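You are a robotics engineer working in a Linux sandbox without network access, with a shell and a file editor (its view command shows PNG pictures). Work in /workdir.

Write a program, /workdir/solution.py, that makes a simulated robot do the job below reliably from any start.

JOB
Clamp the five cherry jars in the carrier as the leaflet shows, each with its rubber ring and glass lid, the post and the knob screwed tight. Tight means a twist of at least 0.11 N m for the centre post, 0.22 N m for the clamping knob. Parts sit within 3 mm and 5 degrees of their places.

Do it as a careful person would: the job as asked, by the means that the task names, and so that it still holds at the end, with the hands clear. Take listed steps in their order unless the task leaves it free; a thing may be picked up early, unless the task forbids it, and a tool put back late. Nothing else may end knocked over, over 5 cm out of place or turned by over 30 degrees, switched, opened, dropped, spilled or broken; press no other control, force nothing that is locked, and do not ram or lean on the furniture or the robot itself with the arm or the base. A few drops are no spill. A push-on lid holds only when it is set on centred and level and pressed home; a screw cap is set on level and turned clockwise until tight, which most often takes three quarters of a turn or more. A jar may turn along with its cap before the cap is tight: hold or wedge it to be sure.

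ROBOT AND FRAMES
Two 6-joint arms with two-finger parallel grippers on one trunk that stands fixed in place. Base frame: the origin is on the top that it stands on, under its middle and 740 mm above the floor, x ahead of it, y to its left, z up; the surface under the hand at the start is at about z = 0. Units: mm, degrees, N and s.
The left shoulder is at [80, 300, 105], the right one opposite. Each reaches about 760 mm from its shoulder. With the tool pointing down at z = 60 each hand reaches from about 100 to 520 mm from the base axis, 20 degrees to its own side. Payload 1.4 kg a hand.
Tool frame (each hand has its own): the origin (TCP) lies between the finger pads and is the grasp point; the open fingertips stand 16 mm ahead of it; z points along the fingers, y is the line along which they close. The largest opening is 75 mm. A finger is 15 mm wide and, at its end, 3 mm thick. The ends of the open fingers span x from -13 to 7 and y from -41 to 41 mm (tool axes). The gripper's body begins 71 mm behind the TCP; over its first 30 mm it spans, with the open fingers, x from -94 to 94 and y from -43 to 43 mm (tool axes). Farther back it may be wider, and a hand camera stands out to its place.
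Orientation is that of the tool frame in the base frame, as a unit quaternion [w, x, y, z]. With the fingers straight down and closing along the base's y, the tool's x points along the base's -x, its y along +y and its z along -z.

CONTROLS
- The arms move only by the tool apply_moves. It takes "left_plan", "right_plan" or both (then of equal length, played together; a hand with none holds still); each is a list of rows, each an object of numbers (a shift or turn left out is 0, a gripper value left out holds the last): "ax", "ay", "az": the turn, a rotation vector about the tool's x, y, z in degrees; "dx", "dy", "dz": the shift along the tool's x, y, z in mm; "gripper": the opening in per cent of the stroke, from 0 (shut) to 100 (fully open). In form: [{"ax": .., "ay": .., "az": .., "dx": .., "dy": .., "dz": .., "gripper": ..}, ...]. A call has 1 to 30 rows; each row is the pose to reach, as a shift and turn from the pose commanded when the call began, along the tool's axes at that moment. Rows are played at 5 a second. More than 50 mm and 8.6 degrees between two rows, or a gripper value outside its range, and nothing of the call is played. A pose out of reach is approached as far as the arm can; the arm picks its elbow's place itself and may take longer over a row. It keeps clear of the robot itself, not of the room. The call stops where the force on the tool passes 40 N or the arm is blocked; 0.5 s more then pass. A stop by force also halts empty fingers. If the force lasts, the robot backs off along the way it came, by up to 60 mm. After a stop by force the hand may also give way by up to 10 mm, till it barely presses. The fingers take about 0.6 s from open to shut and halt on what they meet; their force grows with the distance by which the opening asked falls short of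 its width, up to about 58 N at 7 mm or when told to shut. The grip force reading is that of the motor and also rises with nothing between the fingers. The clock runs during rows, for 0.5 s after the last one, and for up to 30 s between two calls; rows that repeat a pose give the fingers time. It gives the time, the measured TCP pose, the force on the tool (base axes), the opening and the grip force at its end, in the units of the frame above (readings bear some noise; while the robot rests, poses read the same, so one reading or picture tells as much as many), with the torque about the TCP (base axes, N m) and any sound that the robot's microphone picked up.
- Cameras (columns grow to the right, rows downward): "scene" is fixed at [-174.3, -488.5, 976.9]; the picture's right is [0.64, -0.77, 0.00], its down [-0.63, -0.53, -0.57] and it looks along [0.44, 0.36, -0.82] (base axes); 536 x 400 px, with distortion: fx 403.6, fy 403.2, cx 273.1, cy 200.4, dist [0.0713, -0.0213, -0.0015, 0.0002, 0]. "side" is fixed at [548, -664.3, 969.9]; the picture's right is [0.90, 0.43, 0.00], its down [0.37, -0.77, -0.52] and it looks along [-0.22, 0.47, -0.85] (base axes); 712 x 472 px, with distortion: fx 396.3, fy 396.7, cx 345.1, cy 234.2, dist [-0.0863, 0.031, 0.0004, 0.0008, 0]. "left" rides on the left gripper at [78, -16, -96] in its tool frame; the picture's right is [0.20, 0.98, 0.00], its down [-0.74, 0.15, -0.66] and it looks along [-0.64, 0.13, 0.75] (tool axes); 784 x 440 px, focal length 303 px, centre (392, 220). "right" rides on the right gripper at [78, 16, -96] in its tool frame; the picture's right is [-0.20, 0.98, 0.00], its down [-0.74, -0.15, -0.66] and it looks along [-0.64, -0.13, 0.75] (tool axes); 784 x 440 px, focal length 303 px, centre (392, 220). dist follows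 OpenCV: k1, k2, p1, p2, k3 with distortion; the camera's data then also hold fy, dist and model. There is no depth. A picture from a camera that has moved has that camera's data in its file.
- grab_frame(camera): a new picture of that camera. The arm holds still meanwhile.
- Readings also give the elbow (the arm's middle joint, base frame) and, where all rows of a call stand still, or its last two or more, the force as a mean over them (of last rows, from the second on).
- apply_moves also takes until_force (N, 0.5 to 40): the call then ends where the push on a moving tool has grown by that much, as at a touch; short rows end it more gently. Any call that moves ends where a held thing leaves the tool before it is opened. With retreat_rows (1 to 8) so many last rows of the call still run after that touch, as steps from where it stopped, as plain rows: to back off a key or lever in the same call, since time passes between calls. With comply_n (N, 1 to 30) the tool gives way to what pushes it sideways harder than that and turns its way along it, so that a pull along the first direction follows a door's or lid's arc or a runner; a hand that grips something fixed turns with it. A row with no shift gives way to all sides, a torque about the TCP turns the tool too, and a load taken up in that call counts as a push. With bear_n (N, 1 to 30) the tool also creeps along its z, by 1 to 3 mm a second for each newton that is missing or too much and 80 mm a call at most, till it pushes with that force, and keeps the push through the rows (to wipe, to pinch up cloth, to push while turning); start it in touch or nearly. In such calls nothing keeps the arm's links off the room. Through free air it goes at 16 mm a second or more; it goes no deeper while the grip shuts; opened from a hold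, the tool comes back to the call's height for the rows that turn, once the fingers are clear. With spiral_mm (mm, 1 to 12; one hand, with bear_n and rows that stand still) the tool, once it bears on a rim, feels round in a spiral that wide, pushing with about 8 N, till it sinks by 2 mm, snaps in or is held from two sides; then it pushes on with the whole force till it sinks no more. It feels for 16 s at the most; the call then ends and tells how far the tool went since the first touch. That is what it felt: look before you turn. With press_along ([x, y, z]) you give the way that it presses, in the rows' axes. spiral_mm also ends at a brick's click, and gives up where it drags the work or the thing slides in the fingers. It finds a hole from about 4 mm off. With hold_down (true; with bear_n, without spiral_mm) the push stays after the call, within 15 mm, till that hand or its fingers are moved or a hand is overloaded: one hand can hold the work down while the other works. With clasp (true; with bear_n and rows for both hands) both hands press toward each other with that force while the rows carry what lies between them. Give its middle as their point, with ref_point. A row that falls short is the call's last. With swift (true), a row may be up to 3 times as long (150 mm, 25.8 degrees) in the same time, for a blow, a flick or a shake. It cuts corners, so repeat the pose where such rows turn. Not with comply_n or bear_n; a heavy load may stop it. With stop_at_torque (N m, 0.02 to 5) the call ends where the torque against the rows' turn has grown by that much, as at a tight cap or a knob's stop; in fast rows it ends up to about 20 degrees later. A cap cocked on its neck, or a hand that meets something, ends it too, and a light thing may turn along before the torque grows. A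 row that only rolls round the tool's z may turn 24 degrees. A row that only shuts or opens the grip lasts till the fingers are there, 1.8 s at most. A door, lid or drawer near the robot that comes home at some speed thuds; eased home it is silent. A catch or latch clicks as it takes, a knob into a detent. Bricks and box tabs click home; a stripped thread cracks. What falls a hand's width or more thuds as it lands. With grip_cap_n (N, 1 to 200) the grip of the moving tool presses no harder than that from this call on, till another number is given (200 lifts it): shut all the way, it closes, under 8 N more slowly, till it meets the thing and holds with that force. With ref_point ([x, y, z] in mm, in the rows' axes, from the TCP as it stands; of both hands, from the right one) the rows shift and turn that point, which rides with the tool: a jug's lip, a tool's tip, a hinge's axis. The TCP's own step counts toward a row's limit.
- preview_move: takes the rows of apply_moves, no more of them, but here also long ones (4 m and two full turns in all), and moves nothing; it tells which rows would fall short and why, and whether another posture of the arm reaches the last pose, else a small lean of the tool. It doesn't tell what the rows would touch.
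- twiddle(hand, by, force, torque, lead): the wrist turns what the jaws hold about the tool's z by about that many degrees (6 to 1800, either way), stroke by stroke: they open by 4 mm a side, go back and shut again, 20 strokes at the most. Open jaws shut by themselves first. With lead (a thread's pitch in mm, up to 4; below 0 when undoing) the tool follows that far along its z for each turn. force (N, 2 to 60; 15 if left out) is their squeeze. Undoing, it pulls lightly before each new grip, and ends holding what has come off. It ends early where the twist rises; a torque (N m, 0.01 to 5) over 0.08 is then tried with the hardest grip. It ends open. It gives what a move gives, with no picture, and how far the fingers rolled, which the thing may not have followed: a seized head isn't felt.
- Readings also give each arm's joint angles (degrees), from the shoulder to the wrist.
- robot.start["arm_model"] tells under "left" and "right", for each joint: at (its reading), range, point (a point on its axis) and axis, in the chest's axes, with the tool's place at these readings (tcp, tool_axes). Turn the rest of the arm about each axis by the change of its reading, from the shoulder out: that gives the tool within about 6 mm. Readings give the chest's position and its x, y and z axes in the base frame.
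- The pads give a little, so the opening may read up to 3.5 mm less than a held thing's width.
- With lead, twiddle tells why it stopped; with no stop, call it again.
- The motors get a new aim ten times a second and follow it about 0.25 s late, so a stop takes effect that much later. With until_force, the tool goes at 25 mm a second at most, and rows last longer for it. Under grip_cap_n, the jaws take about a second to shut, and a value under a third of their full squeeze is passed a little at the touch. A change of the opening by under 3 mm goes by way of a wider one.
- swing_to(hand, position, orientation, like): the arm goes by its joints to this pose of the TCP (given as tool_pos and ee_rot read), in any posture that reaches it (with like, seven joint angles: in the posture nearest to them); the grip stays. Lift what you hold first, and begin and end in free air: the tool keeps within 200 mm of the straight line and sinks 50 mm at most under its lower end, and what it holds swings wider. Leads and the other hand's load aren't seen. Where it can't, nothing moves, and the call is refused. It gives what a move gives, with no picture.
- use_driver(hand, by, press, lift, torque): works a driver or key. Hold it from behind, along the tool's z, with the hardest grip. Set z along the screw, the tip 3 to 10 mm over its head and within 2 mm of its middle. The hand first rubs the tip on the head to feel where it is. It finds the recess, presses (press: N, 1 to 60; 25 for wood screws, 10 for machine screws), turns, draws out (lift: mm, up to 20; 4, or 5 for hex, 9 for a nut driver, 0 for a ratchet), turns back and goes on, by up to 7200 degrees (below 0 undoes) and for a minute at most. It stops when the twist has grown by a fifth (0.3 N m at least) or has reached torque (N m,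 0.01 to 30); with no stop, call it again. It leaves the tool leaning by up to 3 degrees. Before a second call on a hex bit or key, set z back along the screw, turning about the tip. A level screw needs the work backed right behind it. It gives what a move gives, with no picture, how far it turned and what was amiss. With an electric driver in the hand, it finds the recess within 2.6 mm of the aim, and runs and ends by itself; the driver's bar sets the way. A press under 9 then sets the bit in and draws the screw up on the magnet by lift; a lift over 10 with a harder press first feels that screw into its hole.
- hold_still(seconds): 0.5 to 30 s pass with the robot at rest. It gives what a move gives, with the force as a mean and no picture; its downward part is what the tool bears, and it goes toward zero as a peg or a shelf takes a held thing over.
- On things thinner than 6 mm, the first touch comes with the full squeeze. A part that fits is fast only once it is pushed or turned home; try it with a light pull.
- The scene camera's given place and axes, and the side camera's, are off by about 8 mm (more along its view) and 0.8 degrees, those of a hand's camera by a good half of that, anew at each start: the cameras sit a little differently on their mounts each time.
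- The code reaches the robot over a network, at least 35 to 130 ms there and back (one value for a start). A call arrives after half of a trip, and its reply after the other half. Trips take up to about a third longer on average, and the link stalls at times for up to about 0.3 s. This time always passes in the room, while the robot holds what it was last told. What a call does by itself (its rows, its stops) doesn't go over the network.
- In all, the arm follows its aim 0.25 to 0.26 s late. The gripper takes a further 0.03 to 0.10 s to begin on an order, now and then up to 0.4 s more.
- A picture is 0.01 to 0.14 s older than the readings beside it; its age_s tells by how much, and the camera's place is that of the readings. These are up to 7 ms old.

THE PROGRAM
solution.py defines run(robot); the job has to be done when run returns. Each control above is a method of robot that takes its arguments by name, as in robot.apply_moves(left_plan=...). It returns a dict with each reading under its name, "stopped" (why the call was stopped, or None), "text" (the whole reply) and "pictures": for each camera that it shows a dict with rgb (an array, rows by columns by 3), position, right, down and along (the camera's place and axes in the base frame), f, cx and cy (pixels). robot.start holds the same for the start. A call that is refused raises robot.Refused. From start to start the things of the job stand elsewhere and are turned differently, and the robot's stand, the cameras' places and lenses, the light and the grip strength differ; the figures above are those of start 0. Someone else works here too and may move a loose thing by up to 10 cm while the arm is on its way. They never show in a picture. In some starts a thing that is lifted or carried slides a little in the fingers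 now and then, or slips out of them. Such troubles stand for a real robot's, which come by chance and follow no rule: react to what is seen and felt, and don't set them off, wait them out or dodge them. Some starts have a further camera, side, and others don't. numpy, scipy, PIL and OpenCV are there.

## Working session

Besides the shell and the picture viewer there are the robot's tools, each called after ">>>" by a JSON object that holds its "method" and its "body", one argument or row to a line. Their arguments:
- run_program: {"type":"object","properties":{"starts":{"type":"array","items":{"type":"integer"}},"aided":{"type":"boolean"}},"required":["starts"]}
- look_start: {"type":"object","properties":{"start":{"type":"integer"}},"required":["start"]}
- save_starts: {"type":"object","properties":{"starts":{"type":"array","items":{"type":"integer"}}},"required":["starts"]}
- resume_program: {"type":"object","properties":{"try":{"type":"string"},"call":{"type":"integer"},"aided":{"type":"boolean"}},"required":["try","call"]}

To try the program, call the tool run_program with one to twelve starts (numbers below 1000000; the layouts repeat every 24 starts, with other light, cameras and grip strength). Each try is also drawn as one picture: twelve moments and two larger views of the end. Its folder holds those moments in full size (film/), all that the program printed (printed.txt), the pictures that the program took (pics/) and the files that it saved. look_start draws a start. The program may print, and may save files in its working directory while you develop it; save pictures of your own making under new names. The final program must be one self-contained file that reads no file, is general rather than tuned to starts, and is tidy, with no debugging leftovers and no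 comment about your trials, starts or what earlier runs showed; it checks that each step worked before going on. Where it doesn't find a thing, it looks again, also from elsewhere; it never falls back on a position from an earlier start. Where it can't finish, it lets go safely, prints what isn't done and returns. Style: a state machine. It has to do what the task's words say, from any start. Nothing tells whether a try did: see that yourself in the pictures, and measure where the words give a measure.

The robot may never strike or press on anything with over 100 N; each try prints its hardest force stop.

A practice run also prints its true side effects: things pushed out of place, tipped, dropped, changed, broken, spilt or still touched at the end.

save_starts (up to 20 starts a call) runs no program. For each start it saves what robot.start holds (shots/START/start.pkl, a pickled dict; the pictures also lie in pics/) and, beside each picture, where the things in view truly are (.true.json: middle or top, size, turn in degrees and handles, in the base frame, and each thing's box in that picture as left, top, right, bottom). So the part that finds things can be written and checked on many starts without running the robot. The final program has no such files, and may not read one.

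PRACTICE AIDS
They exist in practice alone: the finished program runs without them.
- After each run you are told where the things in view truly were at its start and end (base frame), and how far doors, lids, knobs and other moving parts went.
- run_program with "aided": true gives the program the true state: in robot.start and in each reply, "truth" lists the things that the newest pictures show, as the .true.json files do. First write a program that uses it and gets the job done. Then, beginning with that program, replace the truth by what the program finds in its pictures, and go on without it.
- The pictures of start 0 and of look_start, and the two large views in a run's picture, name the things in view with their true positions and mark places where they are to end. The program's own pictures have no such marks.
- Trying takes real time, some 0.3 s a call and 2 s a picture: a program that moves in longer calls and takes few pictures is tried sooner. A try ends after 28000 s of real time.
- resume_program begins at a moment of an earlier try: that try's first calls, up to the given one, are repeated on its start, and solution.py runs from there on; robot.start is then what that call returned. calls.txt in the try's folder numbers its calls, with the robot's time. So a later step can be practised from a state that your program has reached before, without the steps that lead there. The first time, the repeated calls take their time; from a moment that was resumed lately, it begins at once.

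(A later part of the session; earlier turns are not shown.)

View /workdir/tmp/a.png

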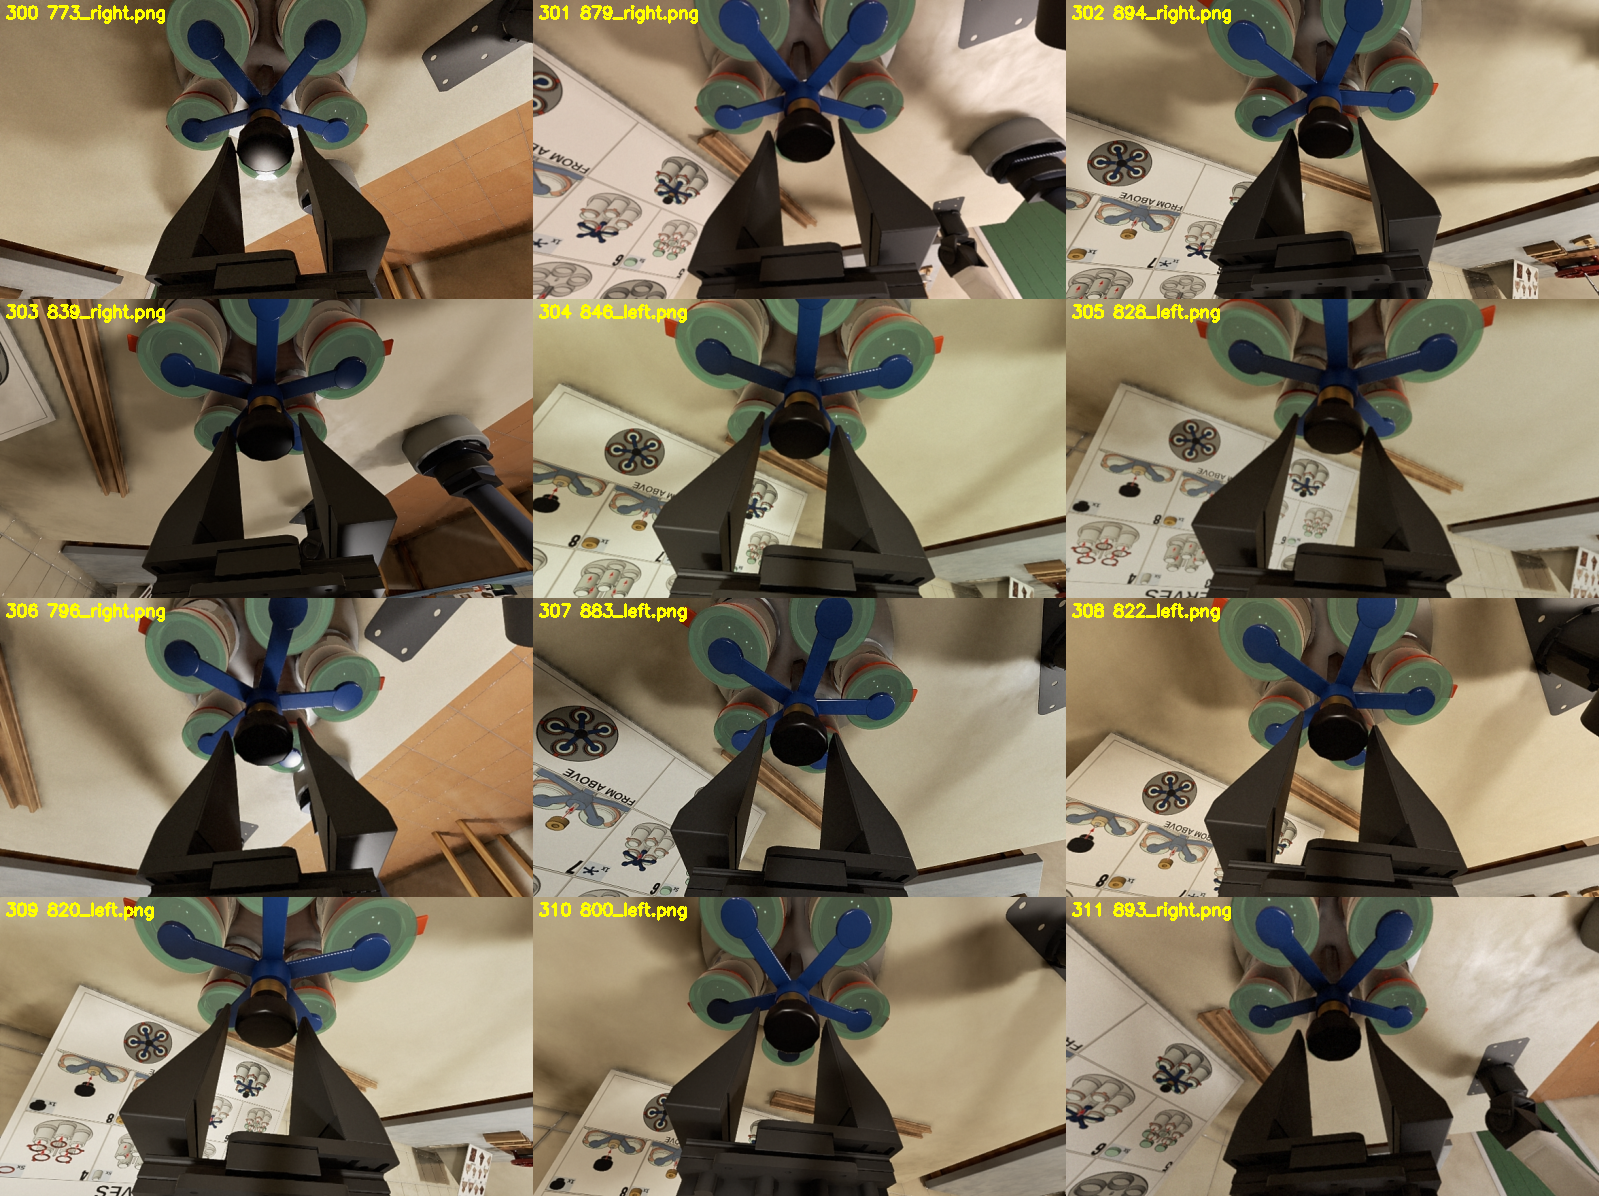

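```bash
cd /workdir && cat dev/load.py && cat src/c_parts.py && cat src/d_picture.py
```

```text
import os; os.environ['OMP_NUM_THREADS']='1'; os.environ['OPENBLAS_NUM_THREADS']='1'
import json,pickle,time,glob,sys
for _f in sorted(glob.glob('src/[ab]_*.py'))+sorted(glob.glob('src/[c-z]_*.py'))+['dev/viz.py','dev/hook.py']: exec(compile(open('/workdir/'+_f).read(),_f,'exec'))
np.set_printoptions(precision=2,suppress=True,linewidth=170)
def draw(im,ol,scale=1,col=None):
    for (x,y),s in zip(ol.pixels,ol.coloured): cv2.circle(im,(int(round((x+.5)*scale-.5)),int(round((y+.5)*scale-.5))),0 if scale<2.5 else 1,col or((0,255,255) if s else (255,0,255)),-1)
def crop(rgb,ols,t='',S=380):
    p=np.vstack([o.pixels for o in ols]); c=(p.min(0)+p.max(0))/2; w=max((p.max(0)-p.min(0)).max()*1.25,50); k=S/w
    im=cv2.warpAffine(rgb,np.array([[k,0,S/2-k*c[0]],[0,k,S/2-k*c[1]]]),(S,S),flags=cv2.INTER_CUBIC)
    for o in ols:
        for q,s in zip(o.pixels,o.coloured): cv2.circle(im,tuple(np.round((q-c)*k+S/2).astype(int).tolist()),1 if k>2 else 0,(0,255,255) if s else (255,0,255),-1)
    return lab(im,t)
def cam_of(p):
    T=shift(*p['position']); T[:3,:3]=Rotation.from_matrix(np.array([p['right'],p['down'],p['along']]).T).as_matrix(); return T
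def truth_things(tr):
    out=[]
    for t in tr:
        k=t['name'].split()[1]; p=np.array(list(t['centre'][:2])+[t['foot_top_z'][0]],float); y=t['yaw']
        if k=='ring': p[:2]-=polar(4.5,y)
        if k in('carrier','star'): y+=90
        out.append((k,upright(p,y)))
    return out
def adj(T):
    A=np.zeros((6,6)); R=T[:3,:3]; A[:3,:3]=A[3:,3:]=R; A[:3,3:]=np.radians(np.cross(T[:3,3],R.T).T); return A
def unpack(s):
    if isinstance(s,dict): s=s['rgb']
    return s if s.ndim==3 else cv2.imdecode(s,1)


# ---------------------------------------------------------------- the parts

FIVE = np.arange(5) * 72.
POCKET_RADIUS, RACK_HEIGHT = 66., 16.
POCKETS = polar(POCKET_RADIUS, FIVE).T

# Each kind's frame is at the middle of its underside.
SOLIDS = {
    "carrier": [Tube(103, 0, 8, step=5), Tube(3.7, 8, 14.2)] + [Tube(32.1, 8, 22, 29, at, 4) for at in POCKETS],
    "jar": [Plain(25.6, 4, 61.2), Plain(19.5, 61.2, 70), Glass(28, 0, 65), Glass(22.2, 65, 72.5)],
    "ring": [Tube(28.5, 0, 3, 23), Prism(bar(26.5, 37.5, 11.7), 0, 3, 1.5)],
    "lid": [Tube(28.4, .7, 13)],
    "star": [Tube(14.05, 4.3, 24, 4.5)] + [Prism(bar(10, POCKET_RADIUS, 13.8, angle), 4.3, 6.7, 5) for angle in FIVE]
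            + [Tube(11.8, 1.5, 6.8, 0, at, 3) for at in POCKETS],
    "washer": [Tube(12, 0, 10, 4.1, step=1.5)],
    "knob": [Tube(18.2, 12.7, 24, step=2), Plain(10.7, 0, 12.7, step=2)],
    "stand": [Tube(27.8, 0, 7), Tube(20, 7, 24, 11.7)],
    "post": [Prism(polar(10.5, np.arange(0, 360, 60)).T, 0, 79), Tube(3.65, 79, 123.7, step=2)],
}
# Upright columns (x, y, radius, top) that cover each kind.
COLUMNS = {
    "carrier": [(0, 0, 103, 8), (0, 0, 4, 14.5)] + [(*at, 32.5, 22) for at in POCKETS],
    "jar": [(0, 0, 28, 66), (0, 0, 22.5, 75)],
    "ring": [(0, 0, 28.5, 3), (32, 0, 7.5, 3)],
    "lid": [(0, 0, 28.5, 13)],
    "star": [(0, 0, 14, 24)] + [(*polar(r, angle), width, 7) for angle in FIVE
                                for r, width in ((24, 7), (36, 7), (48, 7), (66, 11.5))],
    "washer": [(0, 0, 12, 10)],
    "knob": [(0, 0, 18.5, 24)],
    "stand": [(0, 0, 28, 7), (0, 0, 20, 24)],
    "post": [(0, 0, 10.5, 79), (0, 0, 5, 124)],
}
RADIUS = {kind: max(np.hypot(x, y) + radius for x, y, radius, _ in columns) for kind, columns in COLUMNS.items()}
RADIUS["ring"] = 29.
HEIGHT = {kind: max(column[3] for column in columns) for kind, columns in COLUMNS.items()}
COUNT = {kind: 5 if kind in ("jar", "ring", "lid") else 1 for kind in SOLIDS}
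# The turn after which a kind looks the same again; 0 for round ones.
PERIOD = dict.fromkeys(SOLIDS, 0) | {"carrier": 72, "ring": 360, "star": 72, "post": 60}
# How much less sharp than usual a kind's outline is, and how much later than its nearness suggests it is measured.
VAGUE = {"jar": 2, "stand": 2, "lid": 1.5, "post": 1.5, "knob": 1.5, "star": 1.3}
TRICKY = {"post": 4, "jar": 2, "stand": 2, "knob": 1.5, "washer": 1.5}


# ---------------------------------------------------------------- pictures and outline fitting

FOCAL, CENTRE, SIZE = 303.2, np.array([391.5, 219.5]), np.array([784, 440])
LENS = np.array([[FOCAL, 0, CENTRE[0]], [0, FOCAL, CENTRE[1]], [0, 0, 1]])
MIRROR = np.diag([1., -1., 1., 1.])


def project(points):
    return points[..., :2] / np.maximum(points[..., 2:], 1) * FOCAL + CENTRE


def rays_of(pixels):
    return np.c_[(pixels - CENTRE) / FOCAL, np.ones(len(pixels))]


def sample(image, pixels):
    pixels = pixels.astype(np.float32)
    return cv2.remap(image, pixels[..., 0], pixels[..., 1], cv2.INTER_LINEAR)


def blurred(image, sigma):
    return cv2.GaussianBlur(image, (0, 0), sigma)


def ramp(x, zero, one):
    return np.clip((x - zero) / (one - zero), 0, 1)


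# How much a pixel looks like each kind, from its log redness, blueness and lightness against the table's.
COLOURS = {
    "ring": lambda red, blue, light: ramp(red, .25, .85) * ramp(blue, -.1, -.28),
    "jar": lambda red, blue, light: ramp(red, .04, .36) * ramp(light, -.15, -.6) * ramp(blue, -.24, -.13),
    "lid": lambda red, blue, light: ramp(red, -.01, -.27) * ramp(blue, .25, .08),
    "star": lambda red, blue, light: ramp(blue, .05, .68),
    "washer": lambda red, blue, light: ramp(blue, -.07, -.48) * ramp(red, .5, .35),
    "knob": lambda red, blue, light: ramp(light, -.5, -1.7) * ramp(np.abs(red), .45, .28) * ramp(blue, .4, .2),
    "stand": lambda red, blue, light: (ramp(red, .03, .19) * ramp(red, .45, .3)
                                       * ramp(blue, 0, -.1) * ramp(blue, -.45, -.3)),
}


class Picture:
    """A hand camera's picture, with the maps that outlines are matched against."""

    def __init__(self, rgb, table_tint=None):
        self.smooth = blurred(rgb.astype(np.float32), .7)
        log = np.log(self.smooth + 6)
        red, blue, light = log[..., 0] - log[..., 1], log[..., 2] - log[..., 1], log.mean(2)
        bright = light > np.percentile(light, 40)
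        self.tint = np.array([np.median(red[bright]), np.median(blue[bright])])
        tint = self.tint if table_tint is None else table_tint.astype(np.float32)
        self.colour = red - tint[0], blue - tint[1], light - np.median(light[bright])
        self.hidden = np.zeros(light.shape, bool)
        root = blurred(np.log(self.smooth + 40), .6)
        gx, gy = cv2.Scharr(root, -1, 1, 0) / 32, cv2.Scharr(root, -1, 0, 1) / 32
        energy = (gx ** 2 + gy ** 2).mean(2)
        floor = 5 * np.percentile(energy, 35) + 3e-5
        self.maps = {("edges", 0): np.dstack([(gx ** 2 - gy ** 2).mean(2), 2 * (gx * gy).mean(2)])
                     / (energy + floor)[..., None]}

    def map(self, kind, blur=0):
        """Likeness to a kind's colour, or for "edges" the doubled direction of the edges."""
        if (kind, blur) not in self.maps:
            self.maps[kind, blur] = blurred(self.map(kind), blur) if blur else COLOURS[kind](*self.colour)
        return self.maps[kind, blur]

    def shows(self, points):
        """Which points (camera frame) lie in the picture and beside the fingers."""
        pixels = project(points)
        inside = (points[:, 2] > 20) & (np.abs(pixels - CENTRE) < SIZE / 2 - 5).all(1)
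        column, row = np.clip(pixels, 0, SIZE - 1).astype(int).T
        return inside & ~self.hidden[row, column]


class Outline:
    """The visible edge points of a kind at pose T in the camera frame; others are (kind, pose) that may hide it."""

    def __init__(self, picture, kind, T, others=()):
        self.picture, self.kind, self.T = picture, kind, T
        solids, eye = SOLIDS[kind], inv(T)[:3, 3]
        edges = [solid.edges(eye) for solid in solids]
        points, tangents = (np.vstack(part) for part in zip(*edges))
        veiled = np.repeat([isinstance(solid, Plain) for solid in solids], [len(edge[0]) for edge in edges])
        index = np.flatnonzero(first_hit(solids, eye, points - eye) > 1 - .6 / norm(points - eye))
        whole = len(index)
        index = index[picture.shows(apply(T, points[index]))]
        for other, pose in others:
            rays = apply(T, points[index]) @ pose[:3, :3]
            index = index[first_hit(SOLIDS[other], inv(pose)[:3, 3], rays) > 1]
        self.share = len(index) / max(whole, 1)
        pixels = project(apply(T, points[index]))
        along = project(apply(T, points[index] + .1 * tangents[index])) - pixels
        normals = along[:, ::-1] * [1, -1] / (norm(along)[:, None] + 1e-9)
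        behind, ahead = (np.isfinite(first_hit(solids, eye, rays_of(pixels + k * normals) @ T[:3, :3]))
                         for k in (-.4, .4))
        normals[ahead & ~behind] *= -1
        keep = (behind != ahead) | ~veiled[index]
        self.points, self.pixels, self.normals = points[index[keep]], pixels[keep], normals[keep]
        self.coloured = (behind != ahead)[keep] & (kind in COLOURS)
        # From close by, the cherries look pale through a jar's thick foot.
        self.colourful = ramp(norm(eye), 210, 300) if kind == "jar" else 1

    def moved(self, steps, every=1):
        """Pixels of the points under each of several small steps (shift and turn in the thing's axes)."""
        points = self.points[::every]
        return project(apply(self.T, points + steps[:, None, :3] + np.cross(np.radians(steps[:, None, 3:]), points)))

    def edge_support(self, pixels, blur, every):
        normals = self.normals[::every]
        doubled = np.c_[normals[:, 0] ** 2 - normals[:, 1] ** 2, 2 * normals.prod(1)]
        return (sample(self.picture.map("edges", blur), pixels) * doubled).sum(2).mean(1)

    def support(self, pixels, blur, every=1):
        """How well the picture bears out the outline at these pixels: (edge, colour) between 0 and 1."""
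        normals, coloured = self.normals[::every], self.coloured[::every]
        edge = self.edge_support(pixels, blur, every)
        if not coloured.any():
            return edge, edge
        likeness, reach = self.picture.map(self.kind, blur), max(blur, 2.) * normals[coloured]
        pixels = pixels[:, coloured]
        return edge, (sample(likeness, pixels - reach) - sample(likeness, pixels + reach)).mean(1)

    def offsets(self, reach):
        """Distance along each normal to the picture's edge, and whether there is one."""
        steps = np.arange(-reach - 2, reach + 2.01, .5)
        line = self.pixels[:, None] + steps[:, None] * self.normals[:, None]
        along = (self.normals[:, ::-1] * [1, -1])[:, None]
        profile = sum(sample(self.picture.smooth, line + k * along) for k in (-1, 0, 1)) / 3
        slope = norm(profile[:, 2:] - profile[:, :-2])
        before, here, after = slope[:, 2:-4], slope[:, 3:-3], slope[:, 4:-2]
        peak = (here >= before) & (here >= after) & (here > 4)
        merit = np.sqrt(here) * peak * np.exp(-.5 * (steps[4:-4] / reach) ** 2)
        if self.coloured.any():
            likeness = sample(self.picture.map(self.kind), line)
            fall = likeness[:, :-8] - likeness[:, 8:] + likeness[:, 2:-6] - likeness[:, 6:-2]
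            merit = np.where(self.coloured[:, None], merit * np.where(fall > .25, fall, 0), merit)
        best = np.arange(len(merit)), merit.argmax(1)
        bend = np.minimum(before[best] - 2 * here[best] + after[best], -1e-6)
        return steps[4:-4][best[1]] + .25 * np.clip((before[best] - after[best]) / bend, -2, 2), merit[best] > 0

    def jacobian(self):
        """Pixels that each point moves along its normal for a small step."""
        depth = apply(self.T, self.points)[:, 2:]
        push = np.c_[self.normals * FOCAL, -((self.pixels - CENTRE) * self.normals).sum(1)] / depth @ self.T[:3, :3]
        return np.c_[push, np.radians(np.cross(self.points, push))]


def root_of(covariance):
    values, vectors = np.linalg.eigh(covariance)
    return vectors * np.sqrt(np.maximum(values, 0))


def search(outline, root, seed):
    """Coarse to fine sampling for the best step; steps are root @ (standard normal draws).

    Seed 0 starts widely; any other starts narrowly, from the best of many draws.
    """
    rng = np.random.default_rng(seed)
    every = len(outline.points) // 120 + 1
    mean, spread = np.zeros(6), 1.3 * np.eye(6)
    if seed:
        draws = rng.normal(size=(3000, 6)) @ spread
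        edge = outline.edge_support(outline.moved(draws @ root.T, every), 1, every)
        mean, spread = draws[edge.argmax()], .08 * spread
    for _ in range(9):
        draws = mean + rng.normal(size=(300, 6)) @ spread.T
        pixels = outline.moved(draws @ root.T, every)
        scatter = np.sqrt(pixels.var(0).mean())
        if scatter < .6:
            break
        blur = int(2 ** np.clip(np.round(np.log2(scatter / 2.5)), 0, 3))
        edge, colour = outline.support(pixels, blur, every)
        elite = draws[np.argsort(.002 * norm(draws) ** 2 - edge - colour * outline.colourful)[:16]]
        mean = (elite[:4].mean(0) + elite.mean(0)) / 2
        spread = root_of(.8 * np.cov(elite.T) + .12 * spread @ spread.T)
    return root @ mean


class Fit:
    """Pose of a kind in a picture, from a guess T and its covariance in the thing's axes.

    step leads from T to the pose found; information and pull state what the picture alone says about the step.
    """

    EDGE_NOISE, COMMON_NOISE = .5, np.array([.2, .2, .3])

    def __init__(self, picture, kind, T, covariance, others=(), seed=0):
        self.edge = self.colour = self.surprise = self.agreement = 0.
        self.outline = Outline(picture, kind, T, others)
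        if not self.in_view:
            return
        root = root_of(covariance)
        self.step = search(self.outline, root, seed)
        for reach in (3., 2.5, 2., 1.5, 1.5):
            self.outline = Outline(picture, kind, T @ pose_of(self.step), others)
            if not self.in_view:
                return
            self.refine(root, reach)
        self.edge, self.colour = (score[0] for score in self.outline.support(self.outline.pixels[None], 0))
        self.colour = max(self.colour, .15 * (1 - self.outline.colourful))

    @property
    def quality(self):
        return min(self.edge, self.colour)

    @property
    def score(self):
        return self.edge + self.agreement - .01 * self.surprise ** 2 if self.in_view else 0.

    @property
    def in_view(self):
        return len(self.outline.points) > 20 and self.outline.share > .2

    @property
    def good(self):
        return self.edge > .45 and self.colour > .1 and self.agreement > .3 and self.surprise < 10 * self.agreement

    @property
    def absent(self):
        faint = self.colour < .07 or self.edge < .4 and self.edge + self.agreement < .68
        return faint and self.in_view and self.outline.share > .6

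    def refine(self, root, reach):
        """One robust Gauss-Newton step; a common shift and swell of the outline are allowed for."""
        outline = self.outline
        offsets, found = outline.offsets(reach)
        own = outline.jacobian()
        vague = VAGUE.get(outline.kind, 1)
        J = np.c_[own, np.c_[outline.normals, outline.coloured] * self.COMMON_NOISE * vague]
        wanted, miss = offsets + own @ self.step, offsets
        spacing = np.median(norm(np.diff(outline.pixels, axis=0)))
        for _ in range(3):
            weight = found * min(spacing / 5, 1) / (vague * self.EDGE_NOISE * (1 + (miss / (.6 * reach)) ** 2)) ** 2
            H, g = J.T @ (J * weight[:, None]), J.T @ (weight * wanted)
            common = np.linalg.inv(H[6:, 6:] + np.eye(3))
            self.information = H[:6, :6] - H[:6, 6:] @ common @ H[6:, :6]
            self.pull = g[:6] - H[:6, 6:] @ common @ g[6:]
            draw = np.linalg.solve(np.eye(6) + root.T @ self.information @ root, root.T @ self.pull)
            self.step = root @ draw
            miss = wanted - J @ np.r_[self.step, common @ (g[6:] - H[6:, :6] @ self.step)]
        self.surprise = norm(draw)
        self.agreement = np.mean(found & (np.abs(miss) < .7))


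# ---------------------------------------------------------------- the hand's own fingers in its camera

FINGER_RIM = np.array([[5.29, 24.3, -59.53], [6.79, 22.54, -48.18], [6.62, 7.36, -11.44], [6.45, 2.75, 15.26],
                       [6.94, -.05, 15.62], [-4.44, -.04, 15.76], [-17.15, 0., 1.76], [-40.16, 1.53, -23.67],
                       [-50.96, 2.27, -35.73]])
FINGER_ROOT = np.array([[7, 0, -72], [7, 25, -72], [-94, 0, -60], [-94, 25, -60], [-70, 0, -48]])
PALM = np.array([[x, y, z] for x in (-94, 9) for y in (-62, 62) for z in (-66, -90)])


def nominal_mount(hand):
    return CAMERA if hand == "right" else MIRROR @ CAMERA @ np.diag([-1., 1., 1., 1.])


def finger_mask(mount, gap):
    """The pixels that the hand covers in its own camera."""
    mask = np.zeros(SIZE[::-1], np.uint8)
    finger = np.vstack([FINGER_RIM, FINGER_ROOT]) + [0, gap / 2, 0]
    for part in (finger[2:8], finger[[0, 1, 2, 7, 8, 9, 10, 11, 12, 13]], PALM):
        for side in (1, -1):
            pixels = project(apply(inv(mount), part * [1, side, 1]))
            cv2.fillConvexPoly(mask, cv2.convexHull(np.round(pixels).astype(np.int32)), 1)
    return cv2.dilate(mask, np.ones((9, 9), np.uint8)) > 0


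def find_mount(hand, images, gap):
    """Where the camera truly sits on the hand, from the outline of the open fingers."""
    grey = np.mean([np.log(blurred(rgb.mean(2, np.float32), .7) + 20) for rgb in images], 0)
    rim = FINGER_RIM + [0, gap / 2, 0]
    lines = [segment(*(rim[i:i + 2] * [1, side, 1])[::side], 2.2) for side in (1, -1) for i in range(1, len(rim) - 1)]
    points, tangents = (np.vstack(part) for part in zip(*lines))

    def pixels(mounts, along=0.):
        return project(apply(inv(mounts), points + along * tangents))

    nominal = nominal_mount(hand)
    along = pixels(nominal, .01) - pixels(nominal)
    normals = along[:, ::-1] * [-1, 1] / norm(along)[:, None]
    mounts = shift(*np.reshape(np.meshgrid(*[np.arange(-16, 16.1, 1.5)] * 3), (3, -1))) @ nominal
    soft, at = blurred(grey, 1.5), pixels(mounts)
    contrast = (sample(soft, at + 3 * normals) - sample(soft, at - 3 * normals)).mean(1)
    error = difference(mounts[contrast.argmax()], nominal)
    prior = np.diag(1 / np.array([6, 6, 6, .35, .35, .35]) ** 2)
    for reach in (6, 4, 3, 2, 2, 2):
        at = pixels(nudged(nominal, error))
        steps = np.arange(-reach - 1, reach + 1.01, .25)
        profile = np.exp(sample(grey, at[:, None] + steps[:, None] * normals[:, None]))
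        slope = profile[:, 4:] - profile[:, :-4]
        peak = np.maximum(slope - .8 * slope.max(1, keepdims=True), 0) + 1e-9
        offsets = peak @ steps[2:-2] / peak.sum(1)
        J = np.stack([((pixels(nudged(nominal, error + .01 * d)) - at) * normals).sum(1) / .01 for d in np.eye(6)], 1)
        weight = (slope.max(1) > 12) / (.3 * (1 + (3 * offsets / reach) ** 2)) ** 2
        error += np.linalg.solve(J.T @ (J * weight[:, None]) + prior, J.T @ (weight * offsets) - prior @ error)
    return nudged(nominal, error)
```

```bash
cd /workdir && cat src/e_belief.py src/f_scene.py
```

```text
# ---------------------------------------------------------------- what is believed about arms and things

class Belief:
    """Kalman filter over small errors. Each owner has some slots and takes its corrections itself."""

    def __init__(self):
        self.covariance = np.zeros((0, 0))
        self.owners = []

    def enrol(self, owner, count):
        self.owners.append(owner)
        self.covariance = np.pad(self.covariance, (0, count))
        return np.arange(len(self.covariance) - count, len(self.covariance))

    def dismiss(self, owner):
        self.owners.remove(owner)
        self.covariance = np.delete(np.delete(self.covariance, owner.slots, 0), owner.slots, 1)
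        for other in self.owners:
            other.slots = other.slots - len(owner.slots) * (other.slots[0] > owner.slots[0])

    def age(self, slots, keep, noise):
        """Keep so much of the old errors in these slots and add new ones."""
        self.covariance[slots] *= keep
        self.covariance[:, slots] *= keep
        self.covariance[np.ix_(slots, slots)] += noise

    def spread(self, A):
        return A @ self.covariance @ A.T

    def update(self, A, information, pull):
        cross = self.covariance @ A.T
        gain = cross @ np.linalg.inv(np.eye(len(A)) + information @ A @ cross)
        self.covariance -= gain @ information @ cross.T
        self.covariance = (self.covariance + self.covariance.T) / 2
        correction = gain @ pull
        for owner in self.owners:
            owner.correct(correction[owner.slots])


class Arm:
    """Where a tool truly is, given its motors' readings."""

    # Joint zeros, joint gains, sag under weight, shift and tilt of the base, shift of the tool, and a passing rest.
    ZERO, GAIN, SAG, BASE, TOOL, REST = (slice(6 * i, 6 * i + 6) for i in range(6))
    MEAN = np.array([0, .45, .5, .5, 0, 0, 0, 0, 0, 0, -.3, 0, 0, 0, 0, 0, 0, 0,
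                     3, 0, -.5, 0, -.9, 0, 0, 0, 0, 0, 0, 0, 0, 0, 0, 0, 0, 0])
    SIGMA = np.array([.6, .6, .7, 2.2, 2, 2.2, .15, .3, .3, .3, .3, .2, 0, .5, .5, 1, 1.5, 0,
                      12, 8, 2.5, .25, .4, 0, .7, .7, .9, .15, .15, .1, .7, .7, .7, .22, .22, .18])
    USUAL = np.array([0., 24.7, 75., 80., 0., 0.])

    def __init__(self, belief, hand):
        self.belief, self.hand, self.errors = belief, hand, self.MEAN.astype(float)
        self.slots = belief.enrol(self, len(self.MEAN))
        self.q, self.gap, self.bears, self.held = self.USUAL, 75., 0., None
        self.mount, self.tints, self.barred = nominal_mount(hand), [], np.zeros((0, 6))
        self.usual_levers = self.levers(self.USUAL)
        belief.age(self.slots, 0, np.diag(self.SIGMA ** 2))

    def trust_usual_posture(self):
        """The readings are about right for the TCP's place in the usual posture."""
        read = forward(self.hand, self.USUAL)
        A = (adjoint(shift(*-read[:3, 3])) @ self.jacobian(self.USUAL))[:3]
        self.belief.update(A, np.eye(3) / 2.5 ** 2, (read - self.true_pose(self.USUAL))[:3, 3] / 2.5 ** 2)

    def correct(self, correction):
        self.errors = self.errors + correction

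    def axes(self, q):
        """Direction of each joint's axis, a point on it, and the tool's pose."""
        frames = links(self.hand, q)
        directions = [sign * frame[..., :3, axis] for frame, axis, sign
                      in zip(frames, (Z, Y, Y, Y, X, Z), (1, 1, 1, 1, -1, -1))]
        return np.stack(directions, -2), np.stack([frame[..., :3, 3] for frame in frames[:6]], -2), frames[6]

    def levers(self, q):
        """Lever of the hand's weight about each joint, in units of 300 mm."""
        directions, origins, tool = self.axes(q)
        return np.cross(apply(tool, np.array([[-40., 0., -90.]])) - origins, directions)[..., 2] / 300

    def terms(self, q):
        return np.ones_like(q), np.radians(q - self.USUAL), self.levers(q) - self.usual_levers

    def joint_errors(self, q):
        return sum(term * self.errors[part] for term, part in zip(self.terms(q), (self.ZERO, self.GAIN, self.SAG)))

    def outer_errors(self):
        """Small poses before and after the chain of joints."""
        base, errors = shift(*base_of(self.hand)), self.errors
        return base @ pose_of(errors[self.BASE]) @ inv(base), pose_of(errors[self.TOOL] + errors[self.REST])

    def true_links(self, q):
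        before, after = self.outer_errors()
        frames = [before @ frame for frame in links(self.hand, q + self.joint_errors(q))]
        return frames[:6] + [frames[6] @ after]

    def true_pose(self, q):
        return self.true_links(q)[6]

    def joints_for(self, T):
        """The readings at which the tool truly is at T."""
        before, after = self.outer_errors()
        q = inverse(self.hand, inv(before) @ T @ inv(after))
        return q - self.joint_errors(q - self.errors[self.ZERO])

    @property
    def pose(self):
        return self.true_pose(self.q)

    @property
    def camera(self):
        return self.pose @ self.mount

    def jacobian(self, q=None):
        q = self.q if q is None else q
        directions, origins, tool = self.axes(q)
        turns = np.c_[np.radians(np.cross(origins, directions)), directions].T
        J = np.zeros((6, len(self.belief.covariance)))
        J[:, self.slots] = np.hstack([turns * term for term in self.terms(q)]
                                     + [adjoint(shift(*base_of(self.hand))), adjoint(tool), adjoint(tool)])
        return J

    def bar(self):
        """Keep away from the present posture from now on."""
        self.barred = np.vstack([self.barred, self.q])

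    def moved_to(self, q):
        keep = np.exp(-norm(q - self.q) / 20 - .02)
        self.errors[self.REST] *= keep
        self.belief.age(self.slots[self.REST], keep, np.diag((1 - keep ** 2) * self.SIGMA[self.REST] ** 2))
        self.q = q


class Thing:
    """A part or other object; its pose is kept in the frame of what carries it (None for the table)."""

    def __init__(self, belief, kind, pose, sigma, parent=None):
        self.belief, self.kind = belief, kind
        self.slots = belief.enrol(self, 6)
        self.credit, self.tumbles = 0., 0
        self.seen = self.strayed = self.placed = False
        self.put(pose, sigma, parent)

    def put(self, local, sigma, parent=None, fallen=False):
        """Start afresh at a pose in the parent's frame; sigma is along the parent's axes.

        A fallen thing is one that may lie anyhow and on anything.
        """
        self.local, self.parent, self.fallen = local, parent, fallen
        self.belief.age(self.slots, 0, self.noise(sigma))

    def noise(self, sigma):
        A = np.kron(np.eye(2), self.local[:3, :3].T)
        return A @ np.diag(np.square(sigma)) @ A.T

    def loosen(self, sigma):
        self.belief.age(self.slots, 1, self.noise(sigma))

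    def correct(self, correction):
        self.local = self.local @ pose_of(correction)

    @property
    def pose(self):
        return self.local if self.parent is None else self.parent.pose @ self.local

    @property
    def at(self):
        return self.pose[:3, 3]

    @property
    def lost(self):
        return self.fallen and self.credit < .5

    def jacobian(self):
        J = np.zeros((6, len(self.belief.covariance))) if self.parent is None else self.parent.jacobian()
        J[:, self.slots] += adjoint(self.pose)
        return J


# ---------------------------------------------------------------- finding and following things in pictures

TABLE_STEP, TABLE_CORNER, TABLE_SIZE = 2.5, np.array([-120., -900.]), (370, 720)

# Per kind: height at which it shows best from above, inner and outer radius there, radius that tells its turn.
FOOTPRINTS = {"carrier": (22, 28, 34, POCKET_RADIUS), "ring": (2, 23, 29, 33), "lid": (9, 0, 27, 0),
              "star": (6, 0, 22, 45), "jar": (45, 0, 24, 0), "washer": (7, 0, 12, 0), "knob": (17, 0, 17, 0),
              "stand": (10, 0, 26, 0)}
# Spots on a ring's tab, beside and beyond it, and last on the ring's wall, with their weights.
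TAB_SPOTS = np.array([[x, y, 1.5, 1 / 9] for x in (31, 33, 35) for y in (-4, 0, 4)]
                     + [[x, y, 1.5, -1 / 6] for x, y in ((32, -8), (35, -8), (32, 8), (35, 8), (42, -3), (42, 3))]
                     + [[25.75, 0, 3, 0]])


def flat(xy, yaw=0.):
    """Sigma of a thing that stays level on what it stands on."""
    return [xy, xy, 0, 0, 0, yaw]


def laid_flat(image, plane, size):
    """The image laid onto a grid, and the depth of each cell; plane takes (column, row, 1) into the camera's frame."""
    laid = cv2.warpPerspective(image, LENS @ plane, size, flags=cv2.INTER_LINEAR | cv2.WARP_INVERSE_MAP)
    return laid, plane[2, 0] * np.arange(size[0]) + plane[2, 1] * np.arange(size[1])[:, None] + plane[2, 2]


def from_above(image, camera, height):
    """The image laid onto a level plane, with x along its columns and y along its rows."""
    grid = np.array([[TABLE_STEP, 0, TABLE_CORNER[0]], [0, TABLE_STEP, TABLE_CORNER[1]], [0, 0, height], [0, 0, 1]])
    laid, depth = laid_flat(image, inv(camera)[:3] @ grid, TABLE_SIZE)
    return laid * ((depth > 40) & (depth < 640))


def band(inner, outer):
    """Averaging kernel over a circular band, and the direction of each of its cells."""
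    reach = int(outer / TABLE_STEP) + 1
    y, x = np.mgrid[-reach:reach + 1, -reach:reach + 1] * TABLE_STEP
    cells = (np.hypot(x, y) >= inner) & (np.hypot(x, y) <= outer)
    return cells / cells.sum(), np.arctan2(y, x)


def candidates(picture, camera, kind, floor):
    """Poses at which the picture suggests a thing of this kind standing on that level, best first."""
    height, inner, outer, turn_radius = FOOTPRINTS[kind]
    kernel, direction = band(inner, outer)
    yaws = np.arange(0, PERIOD[kind], 4.) if turn_radius else np.zeros(1)
    spokes = polar(turn_radius / TABLE_STEP, yaws[:, None] + np.arange(0, 360, PERIOD[kind] or 360)).transpose(1, 2, 0)
    if kind == "carrier":
        laid = from_above(np.log(picture.smooth.mean(2) + 40), camera, floor + height)
        gx, gy = cv2.Scharr(laid, -1, 1, 0) / 32, cv2.Scharr(laid, -1, 0, 1) / 32
        energy = gx ** 2 + gy ** 2 + 3e-4
        laid = (cv2.filter2D((gx ** 2 - gy ** 2) / energy, -1, kernel * np.cos(2 * direction))
                + cv2.filter2D(2 * gx * gy / energy, -1, kernel * np.sin(2 * direction)))
        laid = cv2.dilate(laid, np.ones((3, 3), np.uint8))
        response = np.max([np.mean([np.roll(laid, -np.round(spoke[::-1]).astype(int), (0, 1)) for spoke in five], 0)
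                           for five in spokes], 0)
    else:
        laid = from_above(picture.map(kind) * ~picture.hidden, camera, floor + height)
        response = cv2.filter2D(laid, -1, kernel) - cv2.filter2D(laid, -1, band(outer + 5, outer + 12)[0])
    response = blurred(response, 1)
    peaks = np.argwhere((response == cv2.dilate(response, np.ones((17, 17), np.uint8))) & (response > .2))
    for row, column in sorted(peaks, key=lambda peak: -response[tuple(peak)])[:2 + 2 * COUNT[kind]]:
        yaw = yaws[sample(laid, spokes + [column, row]).sum(1).argmax()]
        yield upright([*(TABLE_CORNER + TABLE_STEP * np.array([column, row])), floor], yaw)


LEAFLET_LEAN, LEAFLET_STEP = 29.5, 4.
# The leaflet's drawings: across, up, radius, darkness.
LEAFLET_BLOTS = [(-101, 52, 37, .5), (101, 52, 34, 1), (-152, 130, 28, .4), (-50, 133, 29, .6), (50, 112, 18, .6),
                 (152, 112, 16, .5), (150, 145, 11, 1.5), (-152, 222, 31, .6), (-52, 212, 23, .4), (50, 220, 28, .4),
                 (150, 220, 28, .3)] + [(across, 289, 9, .6) for across in range(-190, 90, 14)]


def find_leaflet(views):
    """Pose of the leaflet's lower edge, from (picture, camera pose) pairs."""
    up, across = np.mgrid[0:308:LEAFLET_STEP, -212:213:LEAFLET_STEP]
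    blots = [darkness * (np.hypot(across - a, up - b) < radius) for a, b, radius, darkness in LEAFLET_BLOTS]
    pattern = blurred(np.max(blots, 0).astype(np.float32), 1)
    pattern -= blurred(pattern, 6)
    maps = []
    for picture, camera in views:
        light, shown = np.clip(picture.colour[2], -1.5, .3), (~picture.hidden).astype(np.float32)
        maps.append((np.dstack([blurred(light, 1), shown]), inv(camera)))
    grid = np.array([[0, 0, 0], [-LEAFLET_STEP, 0, 720], [0, LEAFLET_STEP, 0], [0, 0, 1]])

    def best_at(x, yaw):
        frame, total = upright([x, 0, 0], yaw), 0
        for image, view in maps:
            laid, depth = laid_flat(image, view[:3] @ frame @ turn(Y, LEAFLET_LEAN) @ grid, (361, len(up)))
            light, shown = laid[..., 0], ((laid[..., 1] > .99) & (depth > 60)).astype(np.float32)
            total += shown * np.clip(blurred(light * shown, 6) / (blurred(shown, 6) + 1e-6) - light, -.3, .3)
        scores = cv2.matchTemplate(total, pattern, cv2.TM_CCORR)[0]
        return scores.max() * (1 - .01 * abs(yaw)), x, yaw, frame @ shift(y=720 - 212 - LEAFLET_STEP * scores.argmax())

    _, x, yaw, pose = max((best_at(x, 0) for x in range(400, 760, 12)), key=itemgetter(0))
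    for step in (2, 1):
        nearby = [best_at(x + 4 * step * i, yaw + 2 * step * j) for i, j in product((-1, 0, 1), repeat=2)]
        _, x, yaw, pose = max(nearby, key=itemgetter(0))
    return pose


def to_easel(leaflet, points):
    """Distance, or a little less, from points to the wedge that the leaflet stands as."""
    x, y, z = np.moveaxis(apply(inv(leaflet), points), -1, 0)
    sine, cosine = polar(1, LEAFLET_LEAN)[::-1]
    return np.maximum.reduce([z * sine - x * cosine - 4, np.abs(y) - 216, z - 275, x - 260])


class Scene:
    """The arms and things as far as the hand cameras have shown them."""

    def __init__(self):
        self.belief = Belief()
        self.arms = {hand: Arm(self.belief, hand) for hand in SIDE}
        for arm in self.arms.values():
            arm.trust_usual_posture()
        self.things, self.leaflet, self.rack = [], None, np.zeros((0, 4))

    def all(self, kind):
        return [thing for thing in self.things if thing.kind == kind]

    def one(self, kind):
        return next(iter(self.all(kind)), None)

    def wall(self):
        """How far ahead there is room for certain."""
        return max([690.] + [thing.at[0] + 45 for thing in self.things])

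    def add(self, kind, pose, sigma, parent=None):
        self.things.append(Thing(self.belief, kind, pose, sigma, parent))
        return self.things[-1]

    def forget(self, thing):
        for child in [other for other in self.things if other.parent is thing]:
            self.forget(child)
        self.things.remove(thing)
        self.belief.dismiss(thing)

    def picture_of(self, arm, rgb):
        picture = Picture(rgb, np.median(arm.tints, 0) if arm.tints else None)
        picture.hidden = finger_mask(arm.mount, arm.gap)
        return picture

    def link(self, arm, thing):
        """Matrix from the filter's errors to the step of a thing against the arm's camera."""
        return adjoint(inv(thing.pose)) @ (thing.jacobian() - arm.jacobian())

    def fit(self, camera, picture, kind, pose, covariance, skip=None, seed=0):
        view = inv(camera)
        T = view @ pose
        middle, size = apply(T, np.array([[0, 0, HEIGHT[kind] / 2]]))[0], np.hypot(RADIUS[kind], HEIGHT[kind] / 2)
        others = []
        for other in self.things:
            if other is not skip and other.credit > .5:
                place = view @ other.pose
                centre = apply(place, np.array([[0, 0, HEIGHT[other.kind] / 2]]))[0]
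                reach = np.hypot(RADIUS[other.kind], HEIGHT[other.kind] / 2)
                along = np.clip(centre @ middle / (middle @ middle), 0, 1)
                if norm(centre - along * middle) < reach + size * along:
                    others.append((other.kind, place))
        return Fit(picture, kind, T, covariance, others, seed)

    def accept(self, arm, thing, fit):
        self.belief.update(self.link(arm, thing), fit.information, fit.pull)
        thing.credit = min(max(thing.credit, 0) + 2 * fit.quality * fit.outline.share, 4)
        thing.seen = True
        if thing.kind == "ring":
            self.find_tab(arm, fit.outline.picture, thing)

    def find_tab(self, arm, picture, ring):
        """Turn a ring to where the picture shows its tab; in the hand it can have turned only a little.

        A loose ring's tab that is plainly not where it was thought is taken to be behind the fingers.
        """
        angles = np.arange(-25., 26) if ring is arm.held else np.arange(-180., 180)
        points = apply(inv(arm.camera) @ ring.pose @ turn(Z, angles), TAB_SPOTS[:, :3])
        shown = picture.shows(points.reshape(-1, 3)).reshape(len(angles), -1).all(1)
        red, blue = (sample(colour, project(points)) for colour in picture.colour[:2])
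        wall = max(np.percentile(red[:, -1], 70), .75)
        scores = ramp(red, .6 * wall, .9 * wall) * ramp(blue, -.1, -.28) @ TAB_SPOTS[:, 3] * shown
        best, near, angle = angles[scores.argmax()], np.abs(angles) <= 12, 0
        if scores.max() > max(.65, scores[np.abs(wrap(angles - best)) > 25].max(initial=0) + .25):
            angle = best + np.average(wrap(angles - best), weights=np.maximum(scores - .75 * scores.max(), 0))
        elif ring.parent is None and not ring.fallen and shown[near].all() and scores[near].max() < .25:
            angle = bearing(polar(1, angles) @ ~shown)
        if abs(angle) > 2.5:
            ring.local = ring.local @ turn(Z, angle)
            ring.loosen(flat(0, 2))

    def measure(self, arm, picture, thing, doubt=None):
        """Fit a thing where it is expected, or within doubt (a covariance) of there if that fits clearly better."""
        covariance = self.belief.spread(self.link(arm, thing))
        fit = self.fit(arm.camera, picture, thing.kind, thing.pose, covariance, thing)
        if doubt is not None and fit.in_view:
            rivals = [self.fit(arm.camera, picture, thing.kind, thing.pose, covariance + doubt, thing, seed)
                      for seed in range(8)]
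            rival = max(rivals, key=lambda rival: rival.score * rival.good)
            if rival.good and rival.score > fit.score + .22:
                self.belief.age(thing.slots, 1, doubt)
                fit, thing.strayed = rival, norm(rival.step * [1, 1, 1, .6, .6, 0]) > 1.5
        if fit.good:
            self.accept(arm, thing, fit)
        elif fit.absent:
            thing.credit = min(thing.credit, 2 if doubt is None else 0) - 200 / max(norm(fit.outline.T[:3, 3]), 200)

    def follow(self, arm, picture, wanted=()):
        """Measure all known things, those that show best first; wanted ones are also sought off their places."""
        distance = {thing: norm(thing.at - arm.camera[:3, 3]) for thing in self.things}
        rank = {thing: (distance[thing] - RADIUS[thing.kind]) * TRICKY.get(thing.kind, 1) for thing in self.things}
        for thing in sorted(self.things, key=rank.get):
            thing.seen = thing.strayed = False
            if (shows_well(arm.camera, thing.at) or distance[thing] < 200) and not thing.lost:
                self.measure(arm, picture, thing, doubt_of(thing) if thing in wanted else None)

    def sight(self, arm, picture, kind):
        """Guess and fit for each thing of a kind that stands loose in the picture and was not seen there yet."""
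        floors = [0.] if kind != "ring" else [RACK_HEIGHT] if self.leaflet is None else [RACK_HEIGHT, 0.]
        for floor in floors:
            for pose in candidates(picture, arm.camera, kind, floor):
                taken = any(thing.seen and overlap(kind, pose, thing) for thing in self.things)
                if not taken and self.possible(arm, pose[:3, 3]):
                    doubt = np.add(flat(7 if kind == "jar" else 4, 4 * bool(PERIOD[kind])), [0, 0, 4, 1, 1, 0])
                    stale = next((thing for thing in self.all(kind) if overlap(kind, pose, thing)), None)
                    fit = self.fit(arm.camera, picture, kind, pose, np.diag(doubt ** 2), stale)
                    if fit.good and fit.outline.share > .5:
                        yield pose, fit

    def discover(self, arm, picture, kinds):
        """Add the things of these kinds that the picture shows and that are not known yet."""
        for kind in kinds:
            for pose, fit in self.sight(arm, picture, kind):
                self.accept(arm, self.add(kind, pose, unplaced(kind)), fit)

    def missed(self, kind):
        """The loose things of a kind that the pictures no longer bear out."""
        return [thing for thing in self.all(kind)
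                if thing.credit < .5 and not (thing.seen or thing.placed or isinstance(thing.parent, Arm))]

    def refind(self, arm, picture):
        """Take what stands in a new place for the nearest thing of its kind that is missed."""
        for kind in FOOTPRINTS:
            known = self.all(kind)
            if len(known) >= COUNT[kind] and not self.missed(kind) or any(thing.lost for thing in known):
                continue
            for pose, fit in self.sight(arm, picture, kind):
                there = [thing for thing in self.all(kind) if overlap(kind, pose, thing)]
                if not there and len(self.all(kind)) < COUNT[kind]:
                    there = [self.add(kind, pose, unplaced(kind))]
                thing = min(there or self.missed(kind), key=lambda thing: norm(thing.at - pose[:3, 3]), default=None)
                if thing and not (thing.placed or thing.fallen or thing is arm.held):
                    self.move(thing, pose)
                    self.accept(arm, thing, fit)

    def move(self, thing, pose):
        """Put a thing elsewhere on the table; what it carries is taken to have turned as little as may be."""
        change = yaw_of(pose) - yaw_of(thing.pose)
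        for child in [other for other in self.things if other.parent is thing]:
            child.local = turn(Z, wrap(change, PERIOD[thing.kind] or 1) - change) @ child.local
        thing.put(pose, unplaced(thing.kind))

    def possible(self, arm, point):
        """Whether a place is within reach, in good view, and clear of the robot's feet and the leaflet."""
        reach = min(norm((point - base_of(hand))[:2]) for hand in SIDE)
        ray = np.linspace(arm.camera[:3, 3], point, 30)
        return (70 < reach < 720 and norm(point[:2]) > 65 and shows_well(arm.camera, point)
                and (self.leaflet is None or to_easel(self.leaflet, ray).min() > 0))

    def prune(self, spare=0):
        """Forget the loose things that are least borne out where they overlap others or are too many."""
        kept = []
        for thing in sorted(self.things, key=lambda thing: (thing.parent is None, -thing.credit)):
            many = sum(other.kind == thing.kind for other in kept) >= COUNT[thing.kind] + spare * (thing.credit > 0)
            clash = any(overlap(thing.kind, thing.pose, other) for other in kept if other.parent is None)
            if thing.parent is None and (many or clash):
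                self.forget(thing)
            else:
                kept.append(thing)

    def survey(self, shots):
        """Build the scene from (arm, joint angles, image): find the things, then measure them all afresh."""
        start = self.belief.covariance.copy()
        for arm in self.arms.values():
            images = [rgb for owner, _, rgb in shots if owner is arm]
            arm.tints, arm.mount = [Picture(rgb).tint for rgb in images], find_mount(arm.hand, images, arm.gap)
        for arm, q, rgb in shots:
            arm.moved_to(q)
            picture = self.picture_of(arm, rgb)
            self.follow(arm, picture)
            self.discover(arm, picture, FOOTPRINTS)
            self.prune(spare=3)
        self.leaflet = find_leaflet((self.picture_of(arm, rgb), arm.true_pose(q) @ arm.mount) for arm, q, rgb in shots)
        for thing in [thing for thing in self.things if to_easel(self.leaflet, thing.at[None])[0] < -10]:
            self.forget(thing)
        self.prune(spare=1)
        self.belief.covariance = np.pad(start / 2, (0, len(self.belief.covariance) - len(start)))
        for thing in self.things:
            thing.put(thing.local, flat(8, 3 * bool(PERIOD[thing.kind])))
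            thing.credit = min(thing.credit, .6)
        for arm, q, rgb in shots:
            arm.moved_to(q)
            self.follow(arm, self.picture_of(arm, rgb))
        self.prune()
        rings = np.array(sorted((ring.at for ring in self.all("ring")), key=lambda at: at[1]))
        if len(rings) > 1:
            along = (rings[-1] - rings[0]) / norm(rings[-1] - rings[0])
            self.rack = np.array([[*at[:2], 19, RACK_HEIGHT]
                                  for at in segment(rings[0] - 30 * along, rings[-1] + 30 * along, 10)[0]])


def unplaced(kind):
    return np.add(flat(50, 30 * bool(PERIOD[kind])), [0, 0, .1, .05, .05, 0])


def doubt_of(thing):
    """Covariance of a step that a thing may have made unnoticed."""
    kind, yaw = thing.kind, 10 * bool(PERIOD[thing.kind])
    if isinstance(thing.parent, Arm):
        pads = adjoint(inv(thing.local) @ shift(z=GRIPS[kind].depth))
        sigma = [1.5, .4, 1.5, 1, 2 if kind == "knob" else 5, 4 if kind == "ring" else 1]
        return pads @ np.diag(np.square(sigma)) @ pads.T + np.diag([0, 0, 3. ** 2, 0, 0, 0])
    if thing.fallen:
        return thing.noise([4, 4, 3, 7, 7, 7])
    if thing.parent is None:
        return thing.noise(np.add(flat(7, yaw), [0, 0, 2, 3, 3, 0] if kind == "ring" else 0))
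    return thing.noise([0, 0, 1, 0, 0, yaw] if thing.placed else [2.5, 2.5, 3, 6, 6, yaw])


def shows_well(camera, point):
    """Whether a place is near enough, and seen steeply enough, to be measured."""
    ray = point - camera[:3, 3]
    return norm(ray) < 540 and -ray[2] > .3 * norm(ray) and ray @ camera[:3, 2] > 0


def overlap(kind, pose, thing):
    """Whether a thing of this kind at this pose would stand in another one's place."""
    radii = [min(RADIUS[k], 30) if k == "star" else RADIUS[k] for k in (kind, thing.kind)]
    return norm((pose[:3, 3] - thing.at)[:2]) < .8 * sum(radii) and thing.at[2] < 40
```

```bash
cd /workdir && grep -h OFFSET runs/033_start22[4-9]/trace.txt | grep -E "star|knob|washer|post" | head -30; cat runs/034_start310/pics/800_left.json
```

```text
{"position": [161.2, -14.4, 249.9], "right": [-0.451, 0.8893, -0.0763], "down": [0.6504, 0.386, 0.6542], "along": [0.6113, 0.2454, -0.7525], "f": 303.2, "cx": 392.0, "cy": 220.0, "age_s": 0.113}
```

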